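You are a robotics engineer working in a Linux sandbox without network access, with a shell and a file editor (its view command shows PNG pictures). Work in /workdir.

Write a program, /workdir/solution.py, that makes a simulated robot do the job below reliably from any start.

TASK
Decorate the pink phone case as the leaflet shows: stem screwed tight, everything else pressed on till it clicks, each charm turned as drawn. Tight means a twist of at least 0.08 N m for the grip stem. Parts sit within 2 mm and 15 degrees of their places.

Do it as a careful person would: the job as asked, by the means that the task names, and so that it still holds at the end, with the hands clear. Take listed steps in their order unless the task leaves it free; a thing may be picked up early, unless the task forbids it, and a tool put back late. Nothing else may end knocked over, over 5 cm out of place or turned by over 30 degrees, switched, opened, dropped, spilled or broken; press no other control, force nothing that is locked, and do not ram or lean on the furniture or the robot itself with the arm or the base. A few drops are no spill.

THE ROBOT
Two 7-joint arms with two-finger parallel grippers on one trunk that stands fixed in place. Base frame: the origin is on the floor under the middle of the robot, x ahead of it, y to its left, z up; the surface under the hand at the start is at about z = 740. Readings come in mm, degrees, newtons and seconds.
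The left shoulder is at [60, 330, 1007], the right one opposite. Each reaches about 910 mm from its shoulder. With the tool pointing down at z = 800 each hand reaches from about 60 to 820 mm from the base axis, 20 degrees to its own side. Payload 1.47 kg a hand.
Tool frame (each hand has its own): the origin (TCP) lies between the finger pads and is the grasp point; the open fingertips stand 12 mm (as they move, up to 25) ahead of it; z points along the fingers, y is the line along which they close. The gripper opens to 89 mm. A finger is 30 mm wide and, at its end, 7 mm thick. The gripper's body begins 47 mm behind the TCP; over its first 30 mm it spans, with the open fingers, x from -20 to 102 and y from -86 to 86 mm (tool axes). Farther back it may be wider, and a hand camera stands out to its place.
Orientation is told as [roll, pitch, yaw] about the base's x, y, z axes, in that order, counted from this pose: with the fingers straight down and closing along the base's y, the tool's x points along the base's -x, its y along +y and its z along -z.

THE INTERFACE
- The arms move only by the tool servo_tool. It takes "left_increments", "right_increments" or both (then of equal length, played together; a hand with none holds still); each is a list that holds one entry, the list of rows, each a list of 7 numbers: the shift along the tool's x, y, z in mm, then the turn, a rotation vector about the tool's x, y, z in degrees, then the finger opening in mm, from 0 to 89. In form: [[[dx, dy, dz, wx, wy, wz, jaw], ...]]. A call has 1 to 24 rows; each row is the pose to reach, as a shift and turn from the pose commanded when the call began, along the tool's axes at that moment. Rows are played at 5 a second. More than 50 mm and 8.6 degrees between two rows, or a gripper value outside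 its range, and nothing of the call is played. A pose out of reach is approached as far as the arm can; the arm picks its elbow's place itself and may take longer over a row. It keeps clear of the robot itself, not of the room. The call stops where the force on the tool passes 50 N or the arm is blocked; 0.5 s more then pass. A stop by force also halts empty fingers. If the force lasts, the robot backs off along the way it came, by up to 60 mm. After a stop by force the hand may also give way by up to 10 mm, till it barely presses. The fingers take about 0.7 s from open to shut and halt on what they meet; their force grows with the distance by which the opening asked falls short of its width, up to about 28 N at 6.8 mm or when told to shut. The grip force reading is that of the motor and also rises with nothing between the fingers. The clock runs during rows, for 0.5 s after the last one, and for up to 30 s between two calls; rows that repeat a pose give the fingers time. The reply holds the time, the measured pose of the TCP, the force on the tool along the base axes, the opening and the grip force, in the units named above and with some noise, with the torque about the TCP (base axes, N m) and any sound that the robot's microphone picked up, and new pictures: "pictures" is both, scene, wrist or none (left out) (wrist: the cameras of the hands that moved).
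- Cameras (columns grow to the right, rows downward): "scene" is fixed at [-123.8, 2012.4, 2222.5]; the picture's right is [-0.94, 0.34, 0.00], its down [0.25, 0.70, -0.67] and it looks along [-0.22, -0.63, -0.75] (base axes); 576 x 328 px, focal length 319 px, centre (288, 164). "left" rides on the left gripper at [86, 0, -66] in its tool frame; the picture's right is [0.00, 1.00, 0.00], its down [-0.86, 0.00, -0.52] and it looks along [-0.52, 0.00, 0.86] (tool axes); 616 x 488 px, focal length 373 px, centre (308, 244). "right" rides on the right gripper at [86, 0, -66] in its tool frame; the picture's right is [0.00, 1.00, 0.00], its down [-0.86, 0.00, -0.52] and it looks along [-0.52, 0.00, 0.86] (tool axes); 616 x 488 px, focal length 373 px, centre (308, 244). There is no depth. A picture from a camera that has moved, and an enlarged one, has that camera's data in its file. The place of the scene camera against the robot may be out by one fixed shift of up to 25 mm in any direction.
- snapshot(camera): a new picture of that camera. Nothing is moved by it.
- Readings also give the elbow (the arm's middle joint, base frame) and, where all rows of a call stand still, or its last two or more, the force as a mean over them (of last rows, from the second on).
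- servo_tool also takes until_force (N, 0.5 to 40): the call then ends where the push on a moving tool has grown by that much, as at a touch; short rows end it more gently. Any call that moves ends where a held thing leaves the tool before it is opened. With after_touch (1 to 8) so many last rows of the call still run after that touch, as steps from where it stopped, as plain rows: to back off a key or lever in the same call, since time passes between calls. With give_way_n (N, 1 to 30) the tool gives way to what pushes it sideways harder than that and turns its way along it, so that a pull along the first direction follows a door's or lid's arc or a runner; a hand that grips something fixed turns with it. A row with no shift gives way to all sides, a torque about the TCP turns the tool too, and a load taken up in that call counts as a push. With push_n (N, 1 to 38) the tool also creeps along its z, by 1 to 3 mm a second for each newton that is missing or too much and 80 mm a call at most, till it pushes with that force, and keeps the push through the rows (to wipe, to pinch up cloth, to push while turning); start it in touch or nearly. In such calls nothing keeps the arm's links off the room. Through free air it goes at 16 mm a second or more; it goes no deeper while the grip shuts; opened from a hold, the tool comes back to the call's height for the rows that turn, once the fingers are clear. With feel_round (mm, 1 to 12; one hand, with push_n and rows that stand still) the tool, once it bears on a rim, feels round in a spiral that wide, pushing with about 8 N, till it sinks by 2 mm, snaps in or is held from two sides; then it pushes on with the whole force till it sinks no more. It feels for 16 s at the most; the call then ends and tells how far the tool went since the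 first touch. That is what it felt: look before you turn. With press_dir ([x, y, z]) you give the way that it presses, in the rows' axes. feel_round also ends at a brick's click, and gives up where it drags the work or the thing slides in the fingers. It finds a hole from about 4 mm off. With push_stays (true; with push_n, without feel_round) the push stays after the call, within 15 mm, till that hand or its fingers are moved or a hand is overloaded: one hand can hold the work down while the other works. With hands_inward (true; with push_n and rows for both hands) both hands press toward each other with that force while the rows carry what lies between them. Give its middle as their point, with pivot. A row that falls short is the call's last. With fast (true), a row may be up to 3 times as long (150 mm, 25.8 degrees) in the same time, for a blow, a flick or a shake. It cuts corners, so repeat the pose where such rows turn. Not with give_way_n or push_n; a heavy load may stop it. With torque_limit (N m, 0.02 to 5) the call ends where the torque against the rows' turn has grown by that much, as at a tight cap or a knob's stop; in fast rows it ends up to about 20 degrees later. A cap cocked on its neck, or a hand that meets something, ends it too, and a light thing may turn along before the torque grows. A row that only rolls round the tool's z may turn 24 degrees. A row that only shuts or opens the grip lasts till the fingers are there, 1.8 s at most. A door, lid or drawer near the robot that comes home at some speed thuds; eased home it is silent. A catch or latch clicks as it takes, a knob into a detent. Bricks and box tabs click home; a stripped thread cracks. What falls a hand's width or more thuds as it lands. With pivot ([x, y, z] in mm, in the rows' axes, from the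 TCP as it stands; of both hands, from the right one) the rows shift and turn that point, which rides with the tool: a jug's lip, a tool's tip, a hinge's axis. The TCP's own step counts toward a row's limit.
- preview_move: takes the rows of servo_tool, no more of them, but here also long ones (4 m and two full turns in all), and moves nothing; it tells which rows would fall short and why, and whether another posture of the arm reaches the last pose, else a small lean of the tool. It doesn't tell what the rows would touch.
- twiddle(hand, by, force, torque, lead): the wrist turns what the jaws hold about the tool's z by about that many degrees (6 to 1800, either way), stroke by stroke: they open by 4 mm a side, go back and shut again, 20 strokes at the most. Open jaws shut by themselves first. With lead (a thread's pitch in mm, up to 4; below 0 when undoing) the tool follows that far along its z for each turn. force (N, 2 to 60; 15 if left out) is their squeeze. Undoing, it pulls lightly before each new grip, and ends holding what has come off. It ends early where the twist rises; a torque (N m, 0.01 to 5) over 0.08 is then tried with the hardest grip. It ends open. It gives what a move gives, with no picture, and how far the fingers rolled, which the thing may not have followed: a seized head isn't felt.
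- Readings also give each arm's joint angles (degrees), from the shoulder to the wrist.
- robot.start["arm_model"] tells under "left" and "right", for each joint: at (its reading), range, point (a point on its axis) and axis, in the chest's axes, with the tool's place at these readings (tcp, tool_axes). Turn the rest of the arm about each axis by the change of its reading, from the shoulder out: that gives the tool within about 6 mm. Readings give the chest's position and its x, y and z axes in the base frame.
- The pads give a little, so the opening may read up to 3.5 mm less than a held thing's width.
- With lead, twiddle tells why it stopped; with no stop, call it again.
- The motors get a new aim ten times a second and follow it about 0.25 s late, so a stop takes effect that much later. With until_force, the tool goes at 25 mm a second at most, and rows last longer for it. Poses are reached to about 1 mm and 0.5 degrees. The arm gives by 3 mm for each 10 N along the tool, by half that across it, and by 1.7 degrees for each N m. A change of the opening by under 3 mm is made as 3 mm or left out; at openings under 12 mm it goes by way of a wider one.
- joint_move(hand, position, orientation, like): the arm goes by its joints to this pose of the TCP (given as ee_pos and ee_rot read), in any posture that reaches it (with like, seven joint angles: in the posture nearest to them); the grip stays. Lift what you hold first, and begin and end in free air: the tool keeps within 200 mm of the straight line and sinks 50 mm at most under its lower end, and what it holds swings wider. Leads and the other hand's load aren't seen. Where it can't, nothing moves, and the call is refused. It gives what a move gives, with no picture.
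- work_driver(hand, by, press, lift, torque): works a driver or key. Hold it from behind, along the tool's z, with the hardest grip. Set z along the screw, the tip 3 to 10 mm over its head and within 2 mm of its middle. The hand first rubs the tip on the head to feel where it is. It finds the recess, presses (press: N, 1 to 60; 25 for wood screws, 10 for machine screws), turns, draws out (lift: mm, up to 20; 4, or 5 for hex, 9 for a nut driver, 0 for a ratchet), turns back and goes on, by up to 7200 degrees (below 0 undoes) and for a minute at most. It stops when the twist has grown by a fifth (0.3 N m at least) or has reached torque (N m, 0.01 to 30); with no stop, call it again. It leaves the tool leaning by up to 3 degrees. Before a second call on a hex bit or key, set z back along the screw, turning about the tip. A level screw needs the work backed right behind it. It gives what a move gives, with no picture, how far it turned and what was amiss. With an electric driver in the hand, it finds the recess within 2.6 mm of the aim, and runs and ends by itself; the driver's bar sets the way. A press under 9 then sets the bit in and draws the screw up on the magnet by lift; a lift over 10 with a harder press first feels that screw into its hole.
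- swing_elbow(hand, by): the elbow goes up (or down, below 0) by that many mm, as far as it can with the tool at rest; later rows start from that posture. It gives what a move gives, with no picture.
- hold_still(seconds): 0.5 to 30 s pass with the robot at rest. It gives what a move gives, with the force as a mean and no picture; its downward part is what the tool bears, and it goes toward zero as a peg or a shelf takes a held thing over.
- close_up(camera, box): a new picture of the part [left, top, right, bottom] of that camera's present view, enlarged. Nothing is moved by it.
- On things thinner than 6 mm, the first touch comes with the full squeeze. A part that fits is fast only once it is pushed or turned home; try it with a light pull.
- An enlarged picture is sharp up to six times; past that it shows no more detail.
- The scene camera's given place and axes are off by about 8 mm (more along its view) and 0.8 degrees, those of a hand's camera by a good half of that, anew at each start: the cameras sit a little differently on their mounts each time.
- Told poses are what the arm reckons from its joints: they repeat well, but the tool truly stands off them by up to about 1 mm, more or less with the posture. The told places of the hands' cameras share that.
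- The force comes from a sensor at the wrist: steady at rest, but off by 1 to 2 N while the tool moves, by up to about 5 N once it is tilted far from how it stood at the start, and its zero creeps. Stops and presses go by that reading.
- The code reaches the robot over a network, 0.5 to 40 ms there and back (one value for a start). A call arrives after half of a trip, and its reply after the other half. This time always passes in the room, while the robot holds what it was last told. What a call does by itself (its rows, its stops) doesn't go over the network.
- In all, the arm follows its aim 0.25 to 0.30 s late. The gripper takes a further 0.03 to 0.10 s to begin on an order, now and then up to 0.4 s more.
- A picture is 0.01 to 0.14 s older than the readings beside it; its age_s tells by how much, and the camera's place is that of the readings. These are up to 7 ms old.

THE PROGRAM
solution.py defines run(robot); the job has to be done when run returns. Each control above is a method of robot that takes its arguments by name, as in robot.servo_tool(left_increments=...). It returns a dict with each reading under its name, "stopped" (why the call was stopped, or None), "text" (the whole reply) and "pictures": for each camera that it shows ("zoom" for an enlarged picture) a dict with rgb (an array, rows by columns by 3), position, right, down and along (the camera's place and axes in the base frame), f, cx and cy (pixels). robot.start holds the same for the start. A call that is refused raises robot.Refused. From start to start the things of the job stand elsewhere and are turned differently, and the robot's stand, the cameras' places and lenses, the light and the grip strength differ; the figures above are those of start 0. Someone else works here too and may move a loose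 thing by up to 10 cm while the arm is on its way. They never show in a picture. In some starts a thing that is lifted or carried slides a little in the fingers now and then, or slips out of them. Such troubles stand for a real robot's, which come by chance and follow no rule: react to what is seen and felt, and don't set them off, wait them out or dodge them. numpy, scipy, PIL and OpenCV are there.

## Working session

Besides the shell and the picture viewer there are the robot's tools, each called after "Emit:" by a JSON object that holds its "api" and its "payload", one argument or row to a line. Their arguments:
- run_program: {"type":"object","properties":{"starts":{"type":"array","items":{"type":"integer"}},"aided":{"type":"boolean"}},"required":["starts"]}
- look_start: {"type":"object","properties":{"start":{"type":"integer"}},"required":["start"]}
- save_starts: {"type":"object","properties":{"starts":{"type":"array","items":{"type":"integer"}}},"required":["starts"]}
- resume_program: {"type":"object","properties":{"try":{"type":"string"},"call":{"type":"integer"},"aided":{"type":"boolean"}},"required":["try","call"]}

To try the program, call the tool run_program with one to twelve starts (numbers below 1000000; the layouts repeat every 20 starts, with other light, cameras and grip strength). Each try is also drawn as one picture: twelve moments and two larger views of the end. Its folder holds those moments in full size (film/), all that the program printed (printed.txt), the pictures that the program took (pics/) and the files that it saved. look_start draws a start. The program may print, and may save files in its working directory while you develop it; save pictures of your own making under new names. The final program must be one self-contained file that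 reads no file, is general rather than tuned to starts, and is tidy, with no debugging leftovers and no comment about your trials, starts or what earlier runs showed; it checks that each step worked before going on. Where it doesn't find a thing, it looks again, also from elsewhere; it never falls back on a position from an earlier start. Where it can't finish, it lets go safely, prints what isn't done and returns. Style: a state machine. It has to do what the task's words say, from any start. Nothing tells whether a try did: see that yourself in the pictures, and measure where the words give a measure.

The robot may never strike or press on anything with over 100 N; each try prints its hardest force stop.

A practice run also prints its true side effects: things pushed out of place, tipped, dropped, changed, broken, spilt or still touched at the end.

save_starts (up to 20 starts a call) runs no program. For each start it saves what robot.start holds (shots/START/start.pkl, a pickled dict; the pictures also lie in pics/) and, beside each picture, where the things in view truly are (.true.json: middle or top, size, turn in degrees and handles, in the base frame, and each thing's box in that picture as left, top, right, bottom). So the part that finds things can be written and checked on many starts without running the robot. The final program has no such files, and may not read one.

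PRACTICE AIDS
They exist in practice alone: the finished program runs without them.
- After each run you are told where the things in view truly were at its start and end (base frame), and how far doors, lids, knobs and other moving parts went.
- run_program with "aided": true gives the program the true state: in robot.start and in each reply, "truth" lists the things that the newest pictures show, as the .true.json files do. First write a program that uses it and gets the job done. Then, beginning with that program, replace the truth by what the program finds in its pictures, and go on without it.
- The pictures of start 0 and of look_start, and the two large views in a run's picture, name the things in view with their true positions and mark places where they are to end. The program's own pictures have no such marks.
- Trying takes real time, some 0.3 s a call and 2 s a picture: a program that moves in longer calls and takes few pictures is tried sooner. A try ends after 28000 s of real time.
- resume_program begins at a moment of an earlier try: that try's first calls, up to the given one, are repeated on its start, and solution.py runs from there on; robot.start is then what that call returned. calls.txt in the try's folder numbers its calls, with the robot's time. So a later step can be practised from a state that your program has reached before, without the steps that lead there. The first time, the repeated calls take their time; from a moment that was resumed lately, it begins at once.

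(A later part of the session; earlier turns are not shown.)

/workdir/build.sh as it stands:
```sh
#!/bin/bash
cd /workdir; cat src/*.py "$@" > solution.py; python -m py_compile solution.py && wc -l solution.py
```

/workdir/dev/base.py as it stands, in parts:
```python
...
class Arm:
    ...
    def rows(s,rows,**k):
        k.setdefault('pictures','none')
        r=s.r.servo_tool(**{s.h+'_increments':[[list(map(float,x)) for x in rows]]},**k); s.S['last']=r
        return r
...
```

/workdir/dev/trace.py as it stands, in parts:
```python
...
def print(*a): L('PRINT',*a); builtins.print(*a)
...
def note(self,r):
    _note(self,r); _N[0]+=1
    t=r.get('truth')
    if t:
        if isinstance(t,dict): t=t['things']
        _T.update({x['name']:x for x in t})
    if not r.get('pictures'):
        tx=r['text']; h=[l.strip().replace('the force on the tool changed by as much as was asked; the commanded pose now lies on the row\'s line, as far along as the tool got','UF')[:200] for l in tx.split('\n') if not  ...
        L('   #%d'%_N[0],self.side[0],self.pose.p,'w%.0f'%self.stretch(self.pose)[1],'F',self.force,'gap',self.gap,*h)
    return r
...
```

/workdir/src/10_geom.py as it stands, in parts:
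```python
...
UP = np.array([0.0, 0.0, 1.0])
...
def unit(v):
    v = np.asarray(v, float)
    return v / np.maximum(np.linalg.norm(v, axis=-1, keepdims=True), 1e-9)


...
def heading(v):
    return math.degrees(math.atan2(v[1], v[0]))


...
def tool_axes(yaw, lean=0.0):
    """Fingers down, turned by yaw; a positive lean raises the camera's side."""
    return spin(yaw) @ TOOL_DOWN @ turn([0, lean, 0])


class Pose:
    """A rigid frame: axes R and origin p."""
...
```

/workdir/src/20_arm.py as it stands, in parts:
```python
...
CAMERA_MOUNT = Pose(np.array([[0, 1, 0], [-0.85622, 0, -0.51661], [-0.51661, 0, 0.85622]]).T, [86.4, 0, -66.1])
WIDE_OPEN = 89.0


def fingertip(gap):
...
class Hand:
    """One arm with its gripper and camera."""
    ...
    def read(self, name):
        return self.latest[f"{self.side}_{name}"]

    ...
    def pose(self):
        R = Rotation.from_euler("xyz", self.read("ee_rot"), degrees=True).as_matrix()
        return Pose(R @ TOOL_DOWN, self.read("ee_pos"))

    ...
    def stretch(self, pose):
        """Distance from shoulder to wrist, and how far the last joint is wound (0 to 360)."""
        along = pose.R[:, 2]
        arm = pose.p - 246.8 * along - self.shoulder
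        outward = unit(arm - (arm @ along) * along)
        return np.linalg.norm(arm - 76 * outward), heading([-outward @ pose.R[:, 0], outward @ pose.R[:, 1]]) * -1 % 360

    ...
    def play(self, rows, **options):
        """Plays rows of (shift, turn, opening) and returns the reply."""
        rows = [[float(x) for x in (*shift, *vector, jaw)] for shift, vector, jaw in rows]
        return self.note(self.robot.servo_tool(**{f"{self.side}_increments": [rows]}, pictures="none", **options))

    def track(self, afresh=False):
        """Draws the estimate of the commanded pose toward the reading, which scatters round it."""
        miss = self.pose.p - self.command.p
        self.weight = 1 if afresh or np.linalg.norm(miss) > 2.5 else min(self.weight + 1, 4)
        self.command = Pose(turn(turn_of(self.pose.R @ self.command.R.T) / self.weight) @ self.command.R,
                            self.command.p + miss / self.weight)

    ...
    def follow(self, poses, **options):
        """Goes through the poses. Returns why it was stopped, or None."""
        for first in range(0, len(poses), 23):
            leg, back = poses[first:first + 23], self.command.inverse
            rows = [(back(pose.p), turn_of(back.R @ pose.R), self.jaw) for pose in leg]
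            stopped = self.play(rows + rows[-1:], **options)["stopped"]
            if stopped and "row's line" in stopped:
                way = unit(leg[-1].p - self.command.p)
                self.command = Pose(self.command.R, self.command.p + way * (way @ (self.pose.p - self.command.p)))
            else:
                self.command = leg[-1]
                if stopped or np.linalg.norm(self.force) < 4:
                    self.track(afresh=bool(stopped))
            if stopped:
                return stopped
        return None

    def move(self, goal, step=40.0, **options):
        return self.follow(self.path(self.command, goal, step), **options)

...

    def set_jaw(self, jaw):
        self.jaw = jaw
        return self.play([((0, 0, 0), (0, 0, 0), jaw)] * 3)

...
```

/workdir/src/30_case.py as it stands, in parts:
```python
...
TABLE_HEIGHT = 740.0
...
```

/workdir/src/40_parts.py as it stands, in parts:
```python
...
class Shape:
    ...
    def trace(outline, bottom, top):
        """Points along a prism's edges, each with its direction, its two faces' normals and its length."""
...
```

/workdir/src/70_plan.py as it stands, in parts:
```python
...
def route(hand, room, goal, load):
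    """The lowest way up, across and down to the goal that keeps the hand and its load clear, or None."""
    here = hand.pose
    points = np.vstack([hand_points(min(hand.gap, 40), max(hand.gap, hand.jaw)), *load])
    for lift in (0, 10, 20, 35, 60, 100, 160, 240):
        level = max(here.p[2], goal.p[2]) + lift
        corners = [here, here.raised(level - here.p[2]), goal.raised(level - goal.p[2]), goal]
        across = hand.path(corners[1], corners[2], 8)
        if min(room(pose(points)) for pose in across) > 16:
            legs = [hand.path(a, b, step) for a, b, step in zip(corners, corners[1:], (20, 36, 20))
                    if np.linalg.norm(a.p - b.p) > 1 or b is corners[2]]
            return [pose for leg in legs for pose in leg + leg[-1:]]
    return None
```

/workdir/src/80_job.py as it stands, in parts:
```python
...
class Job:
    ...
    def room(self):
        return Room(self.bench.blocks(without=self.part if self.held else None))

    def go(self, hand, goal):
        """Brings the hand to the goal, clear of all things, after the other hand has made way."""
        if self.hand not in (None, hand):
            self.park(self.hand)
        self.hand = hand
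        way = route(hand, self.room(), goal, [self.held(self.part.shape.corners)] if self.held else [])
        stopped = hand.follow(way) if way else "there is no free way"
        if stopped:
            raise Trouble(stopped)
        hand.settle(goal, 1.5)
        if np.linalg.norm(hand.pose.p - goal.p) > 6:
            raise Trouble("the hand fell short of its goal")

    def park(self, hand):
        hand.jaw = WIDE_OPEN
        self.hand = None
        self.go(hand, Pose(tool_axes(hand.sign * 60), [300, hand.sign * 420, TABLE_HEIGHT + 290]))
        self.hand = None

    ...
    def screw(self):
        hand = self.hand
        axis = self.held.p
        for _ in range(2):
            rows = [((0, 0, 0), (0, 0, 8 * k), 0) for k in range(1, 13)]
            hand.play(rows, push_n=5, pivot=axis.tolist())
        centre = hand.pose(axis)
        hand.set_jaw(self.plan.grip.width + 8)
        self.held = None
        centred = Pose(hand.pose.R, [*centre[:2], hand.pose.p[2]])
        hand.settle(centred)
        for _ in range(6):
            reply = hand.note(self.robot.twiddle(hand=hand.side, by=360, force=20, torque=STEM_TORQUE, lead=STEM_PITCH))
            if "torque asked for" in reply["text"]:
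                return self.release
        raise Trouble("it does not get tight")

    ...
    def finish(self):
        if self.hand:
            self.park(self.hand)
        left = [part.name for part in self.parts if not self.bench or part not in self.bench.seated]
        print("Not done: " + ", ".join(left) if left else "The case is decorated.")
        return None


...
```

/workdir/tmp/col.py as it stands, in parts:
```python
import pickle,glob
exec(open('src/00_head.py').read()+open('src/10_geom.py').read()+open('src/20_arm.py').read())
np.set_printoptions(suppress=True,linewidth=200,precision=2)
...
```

View /workdir/runs/018_start3/film.png

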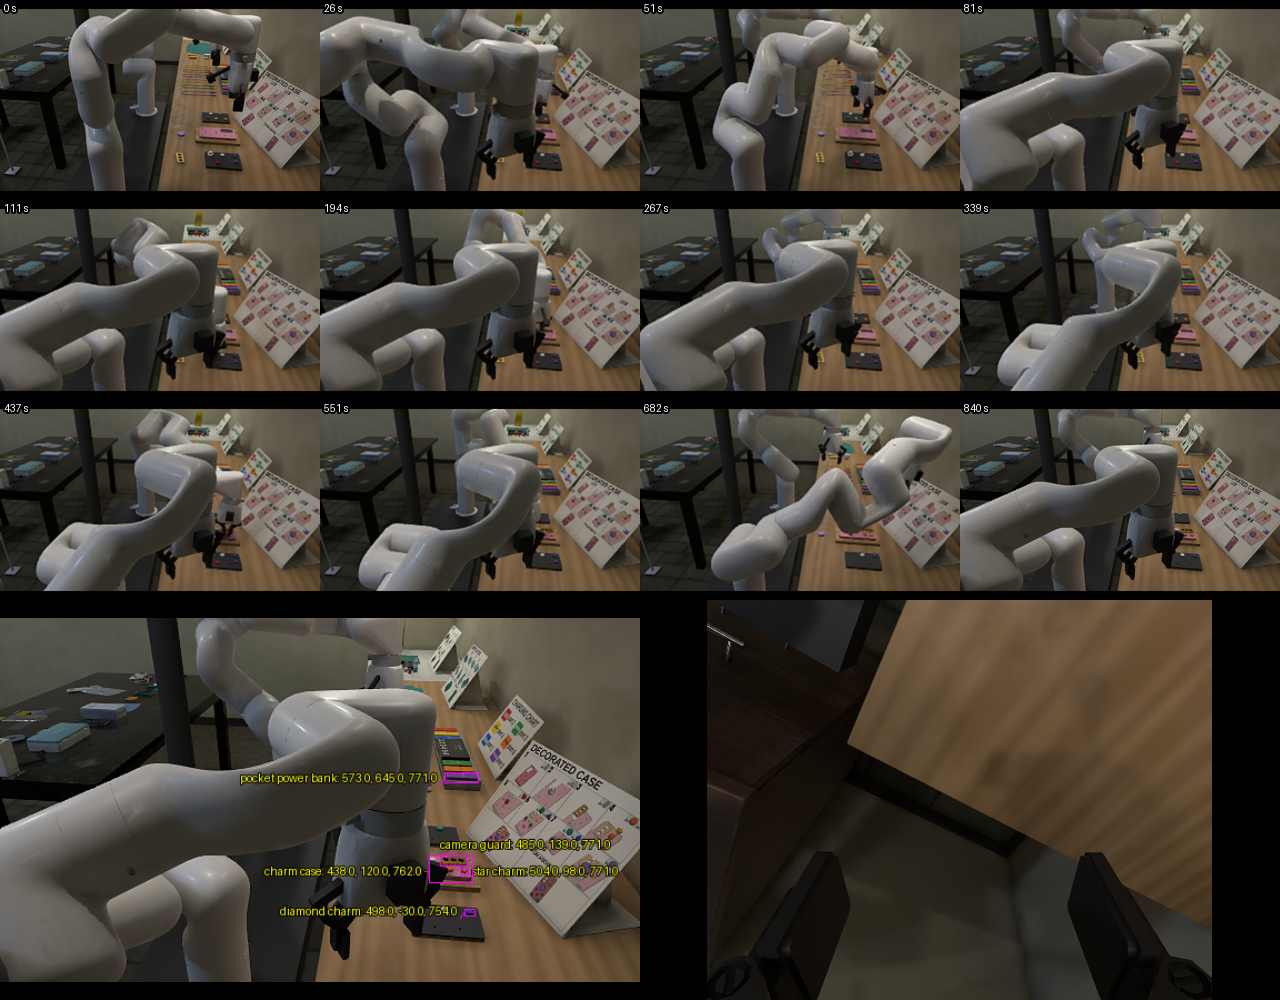

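```bash
cd /workdir && python - <<'EOF'
import cv2,numpy as np,glob
ims=[cv2.resize(cv2.imread(glob.glob(f'shots/{s}/pics/*scene.png')[0]),None,fx=1.3,fy=1.3,interpolation=cv2.INTER_CUBIC) for s in (3,0,9,16)]
im=np.vstack([np.hstack(ims[:2]),np.hstack(ims[2:])])
cv2.imwrite('tmp/a.png',np.clip(im*1.6,0,255).astype(np.uint8))
import pickle
for s in range(20):
    d=pickle.load(open(f'shots/{s}/start.pkl','rb'))
    print(s,np.round(d['pictures']['scene']['position']),d['right_elbow'],d['right_joint angles'],d['left_joint angles'])
d=pickle.load(open(f'shots/0/start.pkl','rb'))
for h in('left','right'): print(h,d['arm_model'][h])
EOF
grep -E "   #|PRINT|== " runs/018_start11/trace.txt | awk '/== insert stem/{f=1} f' | head -30 | cut -c1-330; grep -c . runs/018_start11/trace.txt; grep -E "   #|PRINT|== " runs/018_start11/trace.txt | sed -n 30,60p | cut -c1-250
```

```text
0 [-124. 2012. 2222.] [71.1, -465.1, 1272.1] [79.0, -33.5, -45.0, 119.4, -23.1, 86.1, -139.2] [39.8, -10.1, -12.8, 122.4, -2.4, 67.4, -151.8]
1 [ 217. -944. 1526.] [33.1, -411.0, 1292.1] [58.8, -25.6, -21.2, 119.6, -9.0, 84.5, -139.5] [38.5, -18.8, -14.8, 119.3, -4.8, 78.9, -154.7]
2 [-1450.  -322.  1948.] [48.9, -396.9, 1296.9] [62.4, -21.8, -23.3, 120.0, -8.6, 80.3, -137.9] [52.9, -27.6, -17.3, 119.7, -7.9, 86.9, -142.1]
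3 [ 275. -844. 1413.] [86.2, -311.9, 1302.7] [25.8, -4.1, 5.2, 108.8, 0.3, 75.2, -149.1] [84.6, -39.1, -46.2, 116.5, -27.1, 92.5, -135.6]
4 [-1451.  -112.  2034.] [74.0, -349.9, 1304.2] [55.2, -10.7, -25.8, 114.8, -4.8, 74.8, -148.9] [112.6, -55.3, -77.1, 97.2, -53.8, 96.4, -144.1]
5 [-512. 2130. 2200.] [45.1, -377.0, 1301.0] [55.0, -18.9, -16.7, 117.4, -5.4, 80.8, -139.9] [38.3, -20.6, -16.0, 126.0, -5.8, 74.0, -155.2]
6 [ 436. -861. 1557.] [82.1, -446.0, 1280.0] [81.9, -29.3, -47.4, 118.0, -21.5, 83.3, -139.1] [40.9, -11.6, -13.5, 113.8, -2.8, 77.5, -151.7]
7 [-392. 2540. 1482.] [91.1, -426.1, 1287.0] [84.7, -24.8, -50.1, 116.5, -19.0, 80.5, -139.3] [37.2, -22.8, -15.7, 123.1, -6.1, 79.0, -156.1]
8 [-790. -549. 2223.] [174.9, -446.0, 1256.0] [-63.8, 32.2, 91.7, 105.9, -33.2, 77.5, -143.7] [53.1, -25.5, -17.0, 118.3, -7.2, 86.3, -141.7]
9 [-646. 2266. 1822.] [65.1, -480.0, 1264.1] [78.1, -37.1, -42.4, 115.8, -24.1, 92.9, -139.2] [50.7, -17.1, -12.6, 111.2, -3.7, 85.5, -141.0]
10 [-1093.  -344.  2232.] [67.1, -475.9, 1267.2] [77.9, -35.7, -45.2, 123.0, -24.6, 84.4, -138.7] [78.4, -20.0, -58.0, 120.0, -17.8, 71.9, -152.2]
11 [-1522.  -640.  2186.] [88.1, -427.0, 1287.0] [82.4, -24.9, -50.2, 122.4, -19.5, 75.0, -139.8] [120.1, -32.7, -97.4, 99.3, -33.2, 78.1, -150.9]
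12 [-778. 2341. 1674.] [77.1, -462.9, 1273.2] [80.5, -32.7, -47.7, 123.3, -24.0, 80.8, -138.2] [38.1, -14.9, -1.1, 114.4, -0.3, 80.4, -142.8]
13 [-1717.  1915.  1359.] [27.9, -477.1, 1264.1] [63.8, -37.0, -44.0, 128.6, -25.1, 80.9, -149.5] [40.1, -13.4, -13.8, 117.0, -3.2, 76.0, -152.5]
14 [-584. 2586. 1334.] [93.0, -397.1, 1295.1] [83.3, -18.8, -50.2, 117.4, -14.8, 75.3, -141.5] [35.5, -27.0, -15.9, 124.1, -7.3, 81.9, -157.8]
15 [-1551.  2790.  1882.] [56.1, -451.2, 1279.0] [68.0, -28.9, -52.2, 123.7, -23.2, 76.2, -154.6] [39.0, -17.0, -2.9, 116.0, -0.9, 81.0, -143.6]
16 [-179. 2058. 2232.] [91.0, -412.0, 1292.0] [83.1, -21.6, -51.0, 122.0, -17.4, 72.8, -140.5] [61.7, -28.8, -23.6, 121.7, -11.3, 85.1, -138.5]
17 [-644. 2209. 1931.] [60.0, -488.1, 1259.0] [76.5, -38.6, -44.6, 125.8, -26.1, 84.4, -138.5] [39.3, -13.1, -13.8, 124.5, -3.3, 68.1, -153.0]
18 [-1191.  -378.  2098.] [72.0, -469.0, 1269.8] [78.9, -33.9, -47.4, 125.9, -24.7, 79.6, -138.4] [51.0, -17.6, -12.9, 113.4, -3.9, 83.7, -141.0]
19 [-214. 2265. 2066.] [91.1, -410.8, 1291.8] [83.0, -21.5, -51.1, 122.3, -17.5, 72.4, -140.6] [61.3, -25.5, -22.7, 118.6, -9.6, 85.2, -138.7]
left {'at': [39.85, -10.07, -12.83, 122.41, -2.39, 67.44, -151.79], 'range': [[-175.0, 175.0], [-116.0, 118.0], [-175.0, 175.0], [-3.0, 181.0], [-175.0, 175.0], [-95.0, 178.0], [-175.0, 175.0]], 'point': [[60.0, 330.0, 0.0], [60.0, 330.0, 0.0], [20.7, 362.8, 288.5], [66.8, 339.5, 297.4], [373.5, 179.2, 237.5], [373.5, 179.2, 237.5], [440.5, 143.4, 140.4]], 'axis': [[0.0, 0.0, -1.0], [0.6408, 0.7677, 0.0], [0.1342, -0.112, -0.9846], [0.4569, 0.8887, -0.0388], [-0.8143, 0.4354, 0.3839], [0.4714, 0.8819, -0.0004], [0.0004, 0.0002, 1.0]], 'slides': [False, False, False, False, False, False, False], 'tcp': [440.4, 143.3, -9.4], 'tool_axes': [[-1.0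, -0.0015, 0.0004], [-0.0015, 1.0, -0.0002], [-0.0004, -0.0002, -1.0]]}
right {'at': [78.99, -33.46, -45.01, 119.38, -23.09, 86.07, -139.16], 'range': [[-175.0, 175.0], [-116.0, 118.0], [-175.0, 175.0], [-3.0, 181.0], [-175.0, 175.0], [-95.0, 178.0], [-175.0, 175.0]], 'point': [[60.0, -330.0, 0.0], [60.0, -330.0, 0.0], [29.2, -488.6, 244.4], [71.5, -465.3, 264.9], [353.6, -261.5, 312.2], [353.6, -261.5, 312.2], [411.1, -211.9, 215.1]], 'axis': [[0.0, 0.0, 1.0], [-0.9816, 0.1909, 0.0], [-0.1053, -0.5412, 0.8343], [-0.5814, 0.7141, 0.3899], [0.7547, 0.6524, -0.0697], [-0.6541, 0.7564, -0.0014], [0.0001, -0.0017, -1.0]], 'slides': [False, False, False, False, False, False, False], 'tcp': [411.1, -212.2, 65.3], 'tool_axes': [[-1.0, -0.0001, -0.0001], [-0.0001, 1.0, -0.0017], [0.0001, -0.0017, -1.0]]}
171
  68.0    #45 r [ 447.6 -130.1  791.2] w212 F [ 0.1 -0.2 -0.1] gap 26.0
  70.8    #46 r [484.1  20.1 837.2] w210 F [0.5 0.3 0.1] gap 26.0
  73.1    #49 r [484.   20.5 804.3] w210 F [ 0.  -0.3  0.1] gap 26.0
  75.2    #50 r [484.5  20.5 799.3] w210 F [-0.1 -0.1  0.7] gap 26.0 stopped in row 8 (right hand): UF
  75.2 == screw stem
  78.2    #51 r [484.5  20.  799.1] w115 F [0.3 0.6 3.2] gap 26.0
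  81.2    #52 r [484.1  19.8 798.8] w18 F [ 0.2 -0.1  4.6] gap 26.0
  83.0    #53 r [484.   19.9 798.9] w18 F [0.3 0.  0.1] gap 33.5
  85.4    #54 r [483.   20.2 796.4] w321 F [-0.1  0.  -0.2] gap 33.5 right hand out of reach, approached as far as the arm can: row 9 (row 9: joint 7 at its end (1 is at the shoulder); short by 0.0 mm and 10.0 degrees)
  85.4 PRINT stem: row 1 steps farther than a row can; nothing moved
  85.4 == recover stem
  86.8    #55 r [483.   20.1 796.4] w321 F [ 0.1 -0.1 -0.1] gap 41.6
  88.6    #56 r [483.2  19.2 846.4] w322 F [-0.2 -0.2  0.1] gap 41.6
  88.6 == find stem
  89.8    #57 r [484.5  14.6 847.5] w322 F [0.2 0.1 0. ] gap 88.4 right hand out of reach, approached as far as the arm can: row 3 (row 3: joint 7 at its end (1 is at the shoulder); short by 23.0 mm and 5.0 degrees)
  90.5    #58 r [483.7  12.1 847.4] w321 F [ 0.2 -0.2  0. ] gap 88.4 right hand out of reach, approached as far as the arm can: row 1 (row 1: joint 7 at its end (1 is at the shoulder); short by 25.0 mm and 6.0 degrees)
  91.3    #59 r [484.   10.5 847.2] w321 F [-0.1  0.3 -0.4] gap 88.4 right hand out of reach, approached as far as the arm can: row 1 (row 1: joint 7 at its end (1 is at the shoulder); short by 25.0 mm and 6.0 degrees)
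  92.1    #60 r [484.3   8.8 847.2] w321 F [-0.1  0.2  0. ] gap 88.4 right hand out of reach, approached as far as the arm can: row 1 (row 1: joint 7 at its end (1 is at the shoulder); short by 24.0 mm and 5.0 degrees)
  92.1 PRINT stem: the hand fell short of its goal
  92.1 == recover stem
  93.3    #61 r [484.3   8.8 847.2] w321 F [-0.3  0.2 -0.1] gap 88.4
  95.1    #62 r [484.5   8.3 896.8] w321 F [ 0.   0.1 -0.4] gap 88.4
  95.1 == find stem
  95.9    #63 r [486.2  -1.4 896.8] w321 F [ 0.4  0.  -0.1] gap 88.4 right hand out of reach, approached as far as the arm can: row 1 (row 1: joint 7 at its end (1 is at the shoulder); short by 16.0 mm and 4.0 degrees)
  96.7    #64 r [486.4  -3.2 894.6] w320 F [ 0.   0.1 -0.2] gap 88.4 right hand out of reach, approached as far as the arm can: row 1 (row 1: joint 7 at its end (1 is at the shoulder); short by 32.0 mm and 7.0 degrees)
  97.5    #65 r [486.3  -5.5 892.6] w321 F [-0.1  0.1 -0.3] gap 88.4 right hand out of reach, approached as far as the arm can: row 1 (row 1: joint 7 at its end (1 is at the shoulder); short by 31.0 mm and 7.0 degrees)
  98.3    #66 r [485.3  -7.4 890.6] w320 F [ 0.  -0.4  0.3] gap 88.4 right hand out of reach, approached as far as the arm can: row 1 (row 1: joint 7 at its end (1 is at the shoulder); short by 30.0 mm and 7.0 degrees)
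  98.3 PRINT stem: the hand fell short of its goal
  98.3 == recover stem
  99.5    #67 r [485.3  -7.5 890.7] w320 F [-0.1 -0.2  0. ] gap 88.4
 101.2    #68 r [485.3  -7.6 940.3] w320 F [ 0.   0.  -0.7] gap 88.4
```

View /workdir/tmp/a.png

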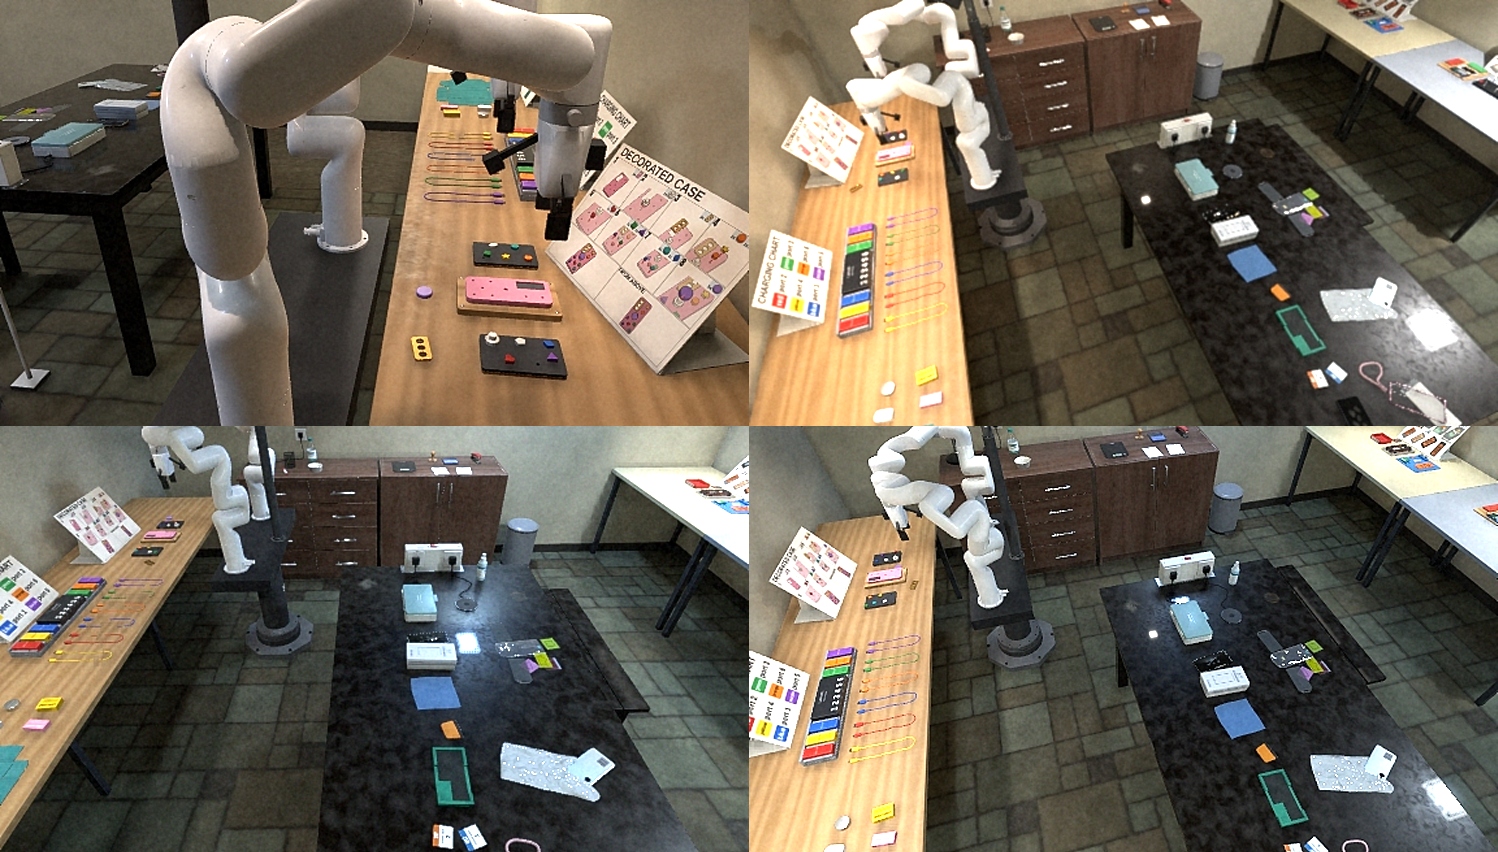

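```bash
cd /workdir && python - <<'EOF'
import cv2,numpy as np,glob,pickle
ims=[]
for s in (7,13,14,15,2,18):
    d=pickle.load(open(f'shots/{s}/start.pkl','rb')); P=d['pictures']['scene']
    def pr(X):
        v=np.array(X)-P['position']; z=v@P['along']; return np.array([P['cx']+P['f']*(v@P['right'])/z,P['cy']+P['f']*(v@P['down'])/z]),P['f']/z
    c,k=pr([150,-700,1100]); h=550*k
    M=np.array([[250/h,0,250-c[0]*250/h],[0,250/h,220-c[1]*250/h]])
    im=cv2.warpAffine(np.ascontiguousarray(P['rgb'][...,::-1]),M,(500,440),flags=cv2.INTER_CUBIC)
    im=np.clip(255*(im/255.)**0.6,0,255).astype(np.uint8); cv2.putText(im,str(s),(5,25),0,0.8,(255,255,255),2); ims.append(im)
cv2.imwrite('tmp/a.png',np.vstack([np.hstack(ims[:3]),np.hstack(ims[3:])]))
EOF
grep -rh "lamp" shots/*/pics/*.true.json | head -3; grep -l lamp -r shots | head
```

```text
(no output)
```

View /workdir/tmp/a.png

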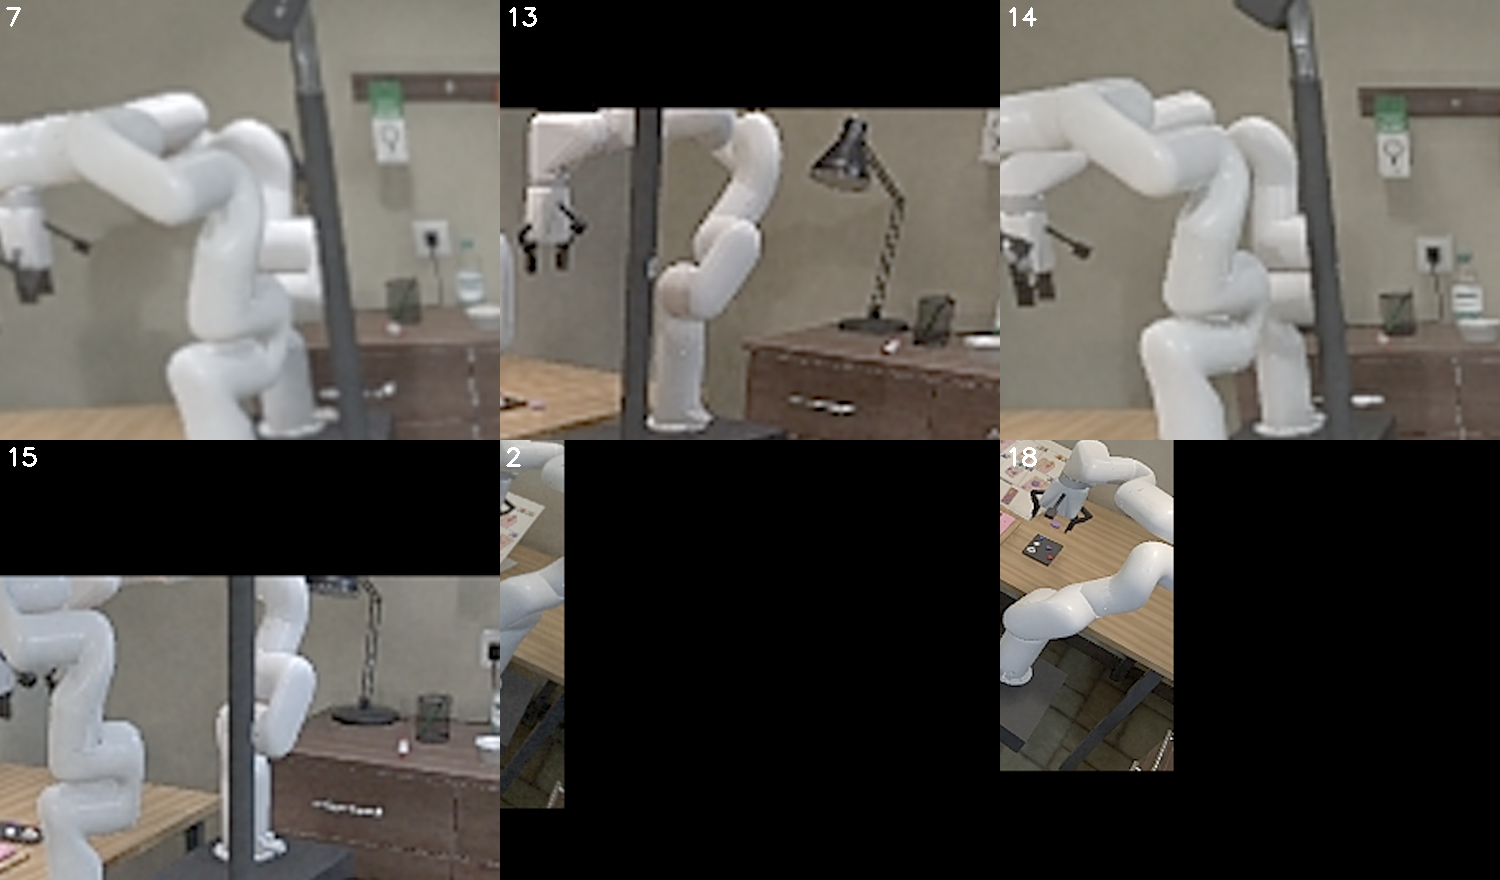

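```bash
cd /workdir
cat > dev/p12.py <<'EOF'


def run(robot):
    np.set_printoptions(suppress=True,linewidth=200,precision=0)
    latest=dict(robot.start); H=Hand(robot,'right',latest); out=open('log.txt','w')
    def P(tag):
        h=[l[:160] for l in latest['text'].split('\n') if not l.startswith(('left_','right_','chest','t:','left joints','right joints'))]
        print(tag,'t%.0f'%latest['t'],H.pose.p,'w%.0f'%H.stretch(H.pose)[1],np.array(H.read('joint angles')),'E',np.array(H.read('elbow')),*h,file=out,flush=True)
    def go(p,w,tag=''):
        p=np.array(p,float); H.move(Pose(tool_axes(heading(p-H.shoulder)+w),p),36); P(tag or 'go')
    def up(by=300): H.note(robot.swing_elbow(hand='right',by=by)); P('up')
    L=Hand(robot,'left',latest); L.move(Pose(tool_axes(90),[330,400,1030]))
    P('start'); up(); H.track(True)
    go([340,-190,1100],-30%360); go([340,-190,1100],270); go([340,-190,1100],180); 
    for w in (180,270,320,340,270,180,90,40,20,90,180): go([500,0,850],w)
    up()
    for p in ([500,100,850],[500,100,950],[300,-100,850],[280,-250,850],[330,-400,1000],[500,0,850],[330,-400,1000],[650,-100,850],[330,-400,1000]): go(p,180)
    for p in ([500,100,850],[300,-100,850],[330,-400,1000],[500,0,850],[330,-400,1000]): go(p,300)
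    up()
    for p in ([500,100,850],[300,-100,850],[330,-400,1000],[500,0,850],[330,-400,1000]): go(p,60)
    up()
EOF
./build.sh dev/p12.py
```

```text
1304 solution.py
```

Emit:
{"api": "run_program", "payload": {
  "starts": [10],
  "aided": true
}}

```text
start 10: the program ran to its end; ended at 102 s after 40 calls; force stops 0; side effects: none; picture: runs/019_start10/film.png
truly, at the start (base frame, mm): star charm middle [538.0, 159.0, 758.0], turned -159.0 degrees; round charm middle [598.0, 170.0, 754.0], turned -90.0 degrees; triangle charm middle [575.0, -181.0, 754.0], turned -115.0 degrees; square charm middle [498.0, 170.0, 754.0], turned -60.0 degrees; heart charm middle [523.0, -180.0, 754.0], turned -50.0 degrees; diamond charm middle [598.0, -130.0, 754.0], turned -120.0 degrees; hexagon charm middle [573.0, 220.0, 754.0], turned -75.0 degrees; camera guard middle [411.0, 117.0, 744.0], turned -108.0 degrees; grip stem middle [498.0, -130.0, 759.0], turned -90.0 degrees; grip disc middle [360.0, 25.0, 745.0], turned 60.0 degrees; oval charm middle [523.0, 220.0, 754.0], turned -65.0 degrees; charm case middle [538.0, 20.0, 762.0], turned -90.0 degrees; pentagon charm middle [549.0, -130.0, 754.0], turned -65.0 degrees; small purple plug middle [557.0, 491.0, 744.0], turned -90.0 degrees; purple lead middle [438.0, 515.0, 742.0]; large purple plug middle [558.0, 539.0, 744.0], turned -90.0 degrees
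truly, at the end (base frame, mm): star charm middle [538.0, 159.0, 758.0], turned -159.0 degrees; round charm middle [598.0, 170.0, 754.0], turned -90.0 degrees; triangle charm middle [575.0, -181.0, 754.0], turned -115.0 degrees; square charm middle [498.0, 170.0, 754.0], turned -60.0 degrees; heart charm middle [523.0, -180.0, 754.0], turned -50.0 degrees; diamond charm middle [598.0, -130.0, 754.0], turned -120.0 degrees; hexagon charm middle [573.0, 220.0, 754.0], turned -75.0 degrees; camera guard middle [411.0, 117.0, 744.0], turned -108.0 degrees; grip stem middle [498.0, -130.0, 759.0], turned -90.0 degrees; grip disc middle [360.0, 25.0, 745.0], turned 60.0 degrees; purple lead middle [438.0, 515.0, 742.0]; small purple plug middle [557.0, 491.0, 744.0], turned -90.0 degrees; oval charm middle [523.0, 220.0, 754.0], turned -65.0 degrees; large purple plug middle [558.0, 539.0, 744.0], turned -90.0 degrees; pentagon charm middle [549.0, -130.0, 754.0], turned -65.0 degrees
```

```bash
cd /workdir && sed 's/\. / /g; s/\.\]/]/g; s/  */ /g' runs/019_start10/log.txt | cut -c1-260
```

```text
start t3 [ 408 -221 1057] w343 [ 78 -36 -45 123 -25 84 -139] E [ 67 -475 1267]
up t5 [ 408 -221 1056] w343 [ 50 -26 -26 124 -11 79 -152] E [ 24 -408 1292] right hand out of reach, approached as far as the arm can: row 1
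go t6 [ 339 -190 1100] w330 [ 50 -33 -16 124 -9 89 -140] E [ -4 -431 1280]
go t8 [ 340 -190 1100] w270 [ 36 -32 -6 124 -3 88 -86] E [ -26 -399 1284]
go t12 [ 340 -190 1100] w180 [ 15 -32 8 124 4 88 -5] E [ -49 -351 1283]
go t14 [501 1 850] w180 [ 22 24 17 107 -9 51 6] E [ 207 -255 1255]
go t18 [500 1 851] w270 [ 8 26 32 107 -17 51 -78] E [ 223 -278 1251]
go t20 [500 0 850] w320 [ 1 29 41 106 -23 53 -124] E [ 235 -293 1245]
go t21 [500 1 851] w340 [ -2 30 44 106 -26 54 -143] E [ 241 -299 1242]
go t24 [500 -0 850] w270 [ 9 26 32 106 -17 52 -79] E [ 224 -277 1250]
go t27 [500 0 850] w180 [ 22 24 16 107 -8 51 6] E [ 207 -255 1255]
go t30 [501 -0 850] w90 [ 35 23 2 107 -1 50 91] E [ 191 -236 1257]
go t33 [499 -0 850] w40 [ 42 22 -6 108 3 50 138] E [ 183 -227 1258]
go t34 [500 -0 850] w20 [ 45 23 -9 107 4 50 157] E [ 181 -222 1257]
go t37 [500 0 850] w90 [ 35 23 2 107 -1 50 91] E [ 191 -236 1257]
go t40 [500 -0 850] w180 [ 22 24 16 107 -8 50 6] E [ 205 -255 1256]
up t41 [500 0 850] w180 [ 22 24 16 107 -8 50 6] E [ 205 -255 1256] right hand out of reach, approached as far as the arm can: row 1
go t42 [500 100 850] w180 [ 31 36 18 88 -12 58 8] E [ 235 -208 1214]
go t44 [500 100 950] w180 [ 31 31 19 80 -10 71 6] E [ 217 -218 1234]
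go t46 [ 301 -100 850] w180 [ 25 -16 19 154 8 42 -6] E [ 21 -329 1302]
go t48 [ 280 -250 850] w180 [ 14 -41 8 172 7 49 -5] E [ -89 -358 1263]
go t50 [ 330 -400 1001] w180 [-10 -40 -4 146 -3 74 3] E [ -87 -309 1265]
go t54 [500 0 850] w180 [ 18 24 21 107 -11 51 8] E [ 212 -261 1254]
go t57 [ 329 -400 1000] w180 [-10 -40 -4 146 -3 74 3] E [ -89 -309 1264]
go t60 [ 650 -101 850] w180 [12 39 12 82 -9 60 5] E [ 276 -272 1203]
go t64 [ 329 -400 999] w180 [-11 -40 -3 146 -2 74 2] E [ -87 -304 1264]
go t70 [500 100 850] w300 [ 30 36 19 88 -13 58 -112] E [ 237 -209 1213]
go t72 [ 300 -100 850] w300 [ 22 -16 22 154 9 42 -127] E [ 19 -325 1302]
go t75 [ 330 -400 1000] w300 [ -8 -40 -5 146 -3 74 -117] E [ -87 -313 1265]
go t78 [501 0 850] w300 [ 20 24 18 107 -10 51 -113] E [ 209 -258 1255]
go t82 [ 330 -400 1000] w300 [ -8 -40 -5 146 -3 74 -117] E [ -89 -313 1264]
up t83 [ 330 -400 1000] w300 [ -8 -40 -5 146 -3 74 -117] E [ -88 -313 1265] right hand out of reach, approached as far as the arm can: row 1
go t89 [500 100 850] w60 [ 18 40 34 87 -24 60 134] E [ 261 -233 1204]
go t92 [ 300 -100 850] w60 [ 4 -20 42 154 20 43 105] E [ -7 -299 1295]
go t94 [ 330 -400 1000] w60 [-27 -40 10 146 7 75 113] E [ -70 -253 1264]
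go t98 [501 0 849] w60 [ 3 28 39 106 -22 53 135] E [ 233 -288 1246]
go t101 [ 330 -400 1000] w60 [-29 -41 12 146 8 75 112] E [ -69 -246 1262]
up t102 [ 330 -400 1000] w60 [-29 -41 12 146 8 75 112] E [ -68 -246 1262] right hand out of reach, approached as far as the arm can: row 1
```

```bash
cd /workdir && python - <<'EOF'
import cv2,numpy as np,glob,pickle,json
def case(s):
    for f in glob.glob(f'shots/{s}/pics/*.true.json'):
        t=json.load(open(f)); t=t['things'] if isinstance(t,dict) else t
        for x in t:
            if x['name']=='charm case': return np.array(x['centre'])*[1,1,0]
def ray(s,u):
    d=pickle.load(open(f'shots/{s}/start.pkl','rb')); P=d['pictures']['scene']
    v=np.array([150,-700,1100])-P['position']; z=v@P['along']; c=np.array([P['cx']+P['f']*(v@P['right'])/z,P['cy']+P['f']*(v@P['down'])/z]); h=550*P['f']/z
    p=(np.array(u)-[250,220])*h/250+c
    r=np.array(P['along'])+(p[0]-P['cx'])/P['f']*np.array(P['right'])+(p[1]-P['cy'])/P['f']*np.array(P['down'])
    return np.array(P['position'])-case(s),r/np.linalg.norm(r)
def tri(*a):
    A=sum(np.eye(3)-np.outer(r,r) for o,r in a); b=sum((np.eye(3)-np.outer(r,r))@o for o,r in a); return np.linalg.solve(A,b).round()
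print('base',tri(ray(13,(375,325)),ray(15,(365,275))))
print('shade',tri(ray(13,(340,182)),ray(15,(332,148))))
for y in (-700,-800,-900,-1000):
  o,r=ray(13,(310,172)); print(o+r*(y-o[1])/r[1])
print([(s,case(s)[:2].tolist()) for s in range(20) if case(s) is not None])
EOF
```

```text
base [-515. -991.  898.]
shade [-509. -782. 1209.]
[-458.01370542 -700.         1196.17097669]
[-391.97020945 -800.         1190.00259496]
[-325.92671347 -900.         1183.83421323]
[ -259.8832175  -1000.          1177.66583149]
[(0, [488.0, -30.0]), (1, [538.0, 70.0]), (2, [488.0, 70.0]), (3, [438.0, 120.0]), (4, [638.0, 120.0]), (5, [488.0, 70.0]), (6, [588.0, 20.0]), (7, [488.0, 70.0]), (8, [488.0, 20.0]), (9, [588.0, -30.0]), (10, [538.0, 20.0]), (11, [488.0, 20.0]), (12, [538.0, -30.0]), (13, [488.0, -30.0]), (14, [538.0, 70.0]), (15, [538.0, -30.0]), (16, [588.0, 20.0]), (17, [538.0, -30.0]), (18, [638.0, -30.0]), (19, [638.0, 70.0])]
```

```bash
cd /workdir && python - <<'EOF'
p='src/20_arm.py'; s=open(p).read()
s=s.replace('''            stopped = self.play(rows + rows[-1:], **options)["stopped"]
''','''            reply = self.play(rows + rows[-1:], **options)
            stopped = reply["stopped"] or ("out of reach" in reply["text"] and "the arm fell short")
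''')
s=s.replace('''    def set_jaw(self''','''    def push(self, force, turns=(0,) * 8, **options):
        """Pushes straight down with this force, while the tool turns by these angles about its z."""
        down = self.command.R.T @ -UP
        self.play([((0, 0, 0), (0, 0, angle), self.jaw) for angle in turns], push_n=force, press_dir=down.tolist(), **options)
        self.track(afresh=True)

    def raise_elbow(self):
        """Keeps the elbow from swinging out into the room."""
        sideways = unit(np.cross(UP, self.pose([0, 0, -WRIST]) - self.shoulder))
        if abs(sideways @ (self.read("elbow") - self.shoulder)) > 65:
            self.note(self.robot.swing_elbow(hand=self.side, by=200))
            self.track()

    def set_jaw(self''')
s=s.replace("pose.p - 246.8 * along","pose.p - WRIST * along").replace("WIDE_OPEN = 89.0\n","WIDE_OPEN = 89.0\nWRIST = 246.8\n")
open(p,'w').write(s)
p='src/70_plan.py'; s=open(p).read()
s=s.replace("here = hand.pose\n","here = hand.command\n")
open(p,'w').write(s)
p='src/80_job.py'; s=open(p).read()
s=s.replace('''        self.hand = hand
        way =''','''        self.hand = hand
        hand.raise_elbow()
        way =''')
s=s.replace('''        self.go(hand, Pose(tool_axes(hand.sign * 60), [300, hand.sign * 420, TABLE_HEIGHT + 290]))
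''','''        place = np.array([340, hand.sign * 400, TABLE_HEIGHT + 280])
        self.go(hand, Pose(tool_axes(heading(place - hand.shoulder) + np.clip(hand.stretch(hand.pose)[1], 100, 260)), place))
        hand.raise_elbow()
''')
s=s.replace('''            rows = [((0, 0, 0), (0, 0, 8 * k), 0) for k in range(1, 13)]
            hand.play(rows, push_n=5, pivot=axis.tolist())
''','''            hand.push(5, range(8, 97, 8), pivot=axis.tolist())
''')
s=s.replace('''            if "torque asked for" in reply''','''            hand.track(afresh=True)
            if "torque asked for" in reply''')
s=s.replace('''        if self.hand:
            self.park(self.hand)
        left''','''        try:
            if self.hand:
                self.park(self.hand)
        except (Trouble, self.robot.Refused) as trouble:
            print(f"parking: {trouble}")
        left''')
open(p,'w').write(s)
p='dev/trace.py'; s=open(p).read()
s=s.replace("'w%.0f'%self.stretch(self.pose)[1],","'w%.0f'%self.stretch(self.pose)[1],'E%.0f'%(unit(np.cross(UP,self.pose([0,0,-WRIST])-self.shoulder))@(self.read('elbow')-self.shoulder)),")
open(p,'w').write(s)
EOF
./build.sh dev/trace.py dev/e1.py
```

```text
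1406 solution.py
```

Emit:
{"api": "run_program", "payload": {
  "starts": [1,2,3,9],
  "aided": true
}}

```text
start 1: the program ran to its end; ended at 643 s after 335 calls; force stops 0; side effects: none; picture: runs/020_start1/film.png
truly, at the start (base frame, mm): star charm middle [549.0, 220.0, 754.0], turned -70.0 degrees; round charm middle [609.0, 277.0, 758.0], turned 142.0 degrees; triangle charm middle [575.0, -131.0, 754.0], turned -115.0 degrees; square charm middle [498.0, 220.0, 754.0], turned -60.0 degrees; heart charm middle [523.0, -130.0, 754.0], turned -50.0 degrees; diamond charm middle [612.0, -124.0, 758.0], turned 3.0 degrees; hexagon charm middle [573.0, 270.0, 754.0], turned -75.0 degrees; camera guard middle [436.0, -44.0, 744.0], turned 133.0 degrees; grip stem middle [498.0, -80.0, 759.0], turned -90.0 degrees; grip disc middle [566.0, -199.0, 745.0], turned -154.0 degrees; oval charm middle [523.0, 270.0, 754.0], turned -65.0 degrees; charm case middle [538.0, 70.0, 762.0], turned -90.0 degrees; pentagon charm middle [549.0, -80.0, 754.0], turned -65.0 degrees
truly, at the end (base frame, mm): round charm middle [572.0, 48.0, 772.0], turned 140.0 degrees; triangle charm middle [508.0, 94.0, 771.0], turned -90.0 degrees; square charm middle [505.0, 44.0, 771.0], turned -90.0 degrees; heart charm middle [487.0, 69.0, 772.0], turned -86.0 degrees; diamond charm middle [469.0, 94.0, 771.0], turned 91.0 degrees; hexagon charm middle [469.0, 44.0, 771.0], turned -90.0 degrees; camera guard middle [586.0, 88.0, 771.0], turned 91.0 degrees; grip stem middle [534.0, 69.0, 776.0], turned 108.0 degrees; grip disc middle [544.0, 69.0, 787.0], turned -106.0 degrees
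The case is decorated.

start 2: the program ran to its end; ended at 611 s after 327 calls; force stops 0; side effects: none; picture: runs/020_start2/film.png
truly, at the start (base frame, mm): star charm middle [499.0, 220.0, 754.0], turned -70.0 degrees; round charm middle [547.0, 280.0, 758.0], turned 122.0 degrees; triangle charm middle [525.0, -131.0, 754.0], turned -115.0 degrees; square charm middle [448.0, 220.0, 754.0], turned -60.0 degrees; heart charm middle [473.0, -132.0, 757.0], turned 25.0 degrees; diamond charm middle [548.0, -80.0, 754.0], turned -120.0 degrees; hexagon charm middle [509.0, 256.0, 758.0], turned 88.0 degrees; camera guard middle [360.0, -24.0, 744.0], turned 128.0 degrees; grip stem middle [448.0, -80.0, 759.0], turned -90.0 degrees; grip disc middle [322.0, 81.0, 745.0], turned 176.0 degrees; pentagon charm middle [499.0, -80.0, 754.0], turned -65.0 degrees; charm case middle [488.0, 70.0, 762.0], turned -90.0 degrees; oval charm middle [473.0, 270.0, 754.0], turned -65.0 degrees
truly, at the end (base frame, mm): star charm middle [554.0, 50.0, 771.0], turned -90.0 degrees; round charm middle [521.0, 50.0, 772.0], turned 91.0 degrees; triangle charm middle [457.0, 96.0, 771.0], turned -90.0 degrees; square charm middle [454.0, 46.0, 771.0], turned -90.0 degrees; heart charm middle [438.0, 70.0, 777.0], turned -125.0 degrees; diamond charm middle [418.0, 96.0, 771.0], turned -90.0 degrees; hexagon charm middle [418.0, 46.0, 771.0], turned 90.0 degrees; camera guard middle [534.0, 90.0, 770.0], turned 90.0 degrees; grip stem middle [483.0, 71.0, 776.0], turned 103.0 degrees; grip disc middle [483.0, 71.0, 787.0], turned -167.0 degrees; oval charm middle [473.0, 270.0, 754.0], turned -65.0 degrees; charm case middle [487.0, 71.0, 762.0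], turned -90.0 degrees
The case is decorated.

start 3: the program ran to its end; ended at 579 s after 320 calls; force stops 0; side effects: none; picture: runs/020_start3/film.png
truly, at the start (base frame, mm): star charm middle [449.0, 270.0, 754.0], turned -70.0 degrees; round charm middle [498.0, 270.0, 754.0], turned -90.0 degrees; triangle charm middle [495.0, -72.0, 758.0], turned 120.0 degrees; square charm middle [407.0, 274.0, 758.0], turned -105.0 degrees; heart charm middle [423.0, -80.0, 754.0], turned -50.0 degrees; diamond charm middle [498.0, -30.0, 754.0], turned -120.0 degrees; hexagon charm middle [473.0, 320.0, 754.0], turned -75.0 degrees; camera guard middle [271.0, -56.0, 744.0], turned 11.0 degrees; grip stem middle [398.0, -30.0, 759.0], turned -90.0 degrees; grip disc middle [269.0, 124.0, 745.0], turned 12.0 degrees; pentagon charm middle [449.0, -30.0, 754.0], turned -65.0 degrees; charm case middle [438.0, 120.0, 762.0], turned -90.0 degrees; oval charm middle [423.0, 320.0, 754.0], turned -65.0 degrees; leaflet middle [700.0, 157.0, 873.0], turned -72.0 degrees
truly, at the end (base frame, mm): star charm middle [501.0, 98.0, 779.0], turned -162.0 degrees; round charm middle [469.0, 99.0, 777.0], turned -111.0 degrees; triangle charm middle [400.0, 143.0, 774.0], turned 150.0 degrees; square charm middle [402.0, 95.0, 774.0], turned -85.0 degrees; heart charm middle [383.0, 120.0, 774.0], turned -78.0 degrees; diamond charm middle [366.0, 145.0, 773.0], turned -90.0 degrees; hexagon charm middle [366.0, 95.0, 772.0], turned -90.0 degrees; camera guard middle [482.0, 139.0, 778.0], turned 90.0 degrees; grip stem middle [430.0, 120.0, 780.0], turned 106.0 degrees; grip disc middle [430.0, 120.0, 791.0], turned 29.0 degrees; charm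 case middle [435.0, 120.0, 767.0], turned -90.0 degrees; pocket power bank middle [573.0, 645.0, 771.0], turned -90.0 degrees
The case is decorated.

start 9: the program ran to its end; ended at 231 s after 145 calls; force stops 0; side effects: none; picture: runs/020_start9/film.png
truly, at the start (base frame, mm): star charm middle [599.0, 120.0, 754.0], turned -70.0 degrees; round charm middle [648.0, 120.0, 754.0], turned -90.0 degrees; triangle charm middle [624.0, -220.0, 758.0], turned -13.0 degrees; square charm middle [537.0, 182.0, 758.0], turned -149.0 degrees; heart charm middle [573.0, -230.0, 754.0], turned -50.0 degrees; diamond charm middle [648.0, -180.0, 754.0], turned -120.0 degrees; hexagon charm middle [651.0, 160.0, 758.0], turned -18.0 degrees; camera guard middle [538.0, 271.0, 744.0], turned -126.0 degrees; grip stem middle [548.0, -180.0, 759.0], turned -90.0 degrees; grip disc middle [646.0, -316.0, 745.0], turned -9.0 degrees; pentagon charm middle [599.0, -180.0, 754.0], turned -65.0 degrees; oval charm middle [573.0, 170.0, 754.0], turned -65.0 degrees; charm case middle [588.0, -30.0, 762.0], turned -90.0 degrees
truly, at the end (base frame, mm): star charm middle [599.0, 120.0, 754.0], turned -70.0 degrees; round charm middle [648.0, 120.0, 754.0], turned -90.0 degrees; triangle charm middle [624.0, -220.0, 758.0], turned -13.0 degrees; square charm middle [537.0, 182.0, 758.0], turned -149.0 degrees; heart charm middle [573.0, -230.0, 754.0], turned -50.0 degrees; diamond charm middle [648.0, -180.0, 754.0], turned -120.0 degrees; hexagon charm middle [651.0, 160.0, 758.0], turned -18.0 degrees; camera guard middle [538.0, 271.0, 744.0], turned -126.0 degrees; grip stem middle [548.0, -180.0, 759.0], turned -90.0 degrees; purple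 lead middle [488.0, 465.0, 742.0]; small purple plug middle [607.0, 441.0, 744.0], turned -90.0 degrees; large purple plug middle [608.0, 489.0, 744.0], turned -90.0 degrees; oval charm middle [573.0, 170.0, 754.0], turned -65.0 degrees; pentagon charm middle [599.0, -180.0, 754.0], turned -65.0 degrees
case: the arm fell short
case: the arm fell short
case: the arm fell short
case: the arm fell short
case: the arm fell short
case: the arm fell short
case: the arm fell short
case: the arm fell short
case: the arm fell short
case: the arm fell short
case: the arm fell short
Not done: stem, guard, round, star, heart, square, triangle, hexagon, diamond, disc
```

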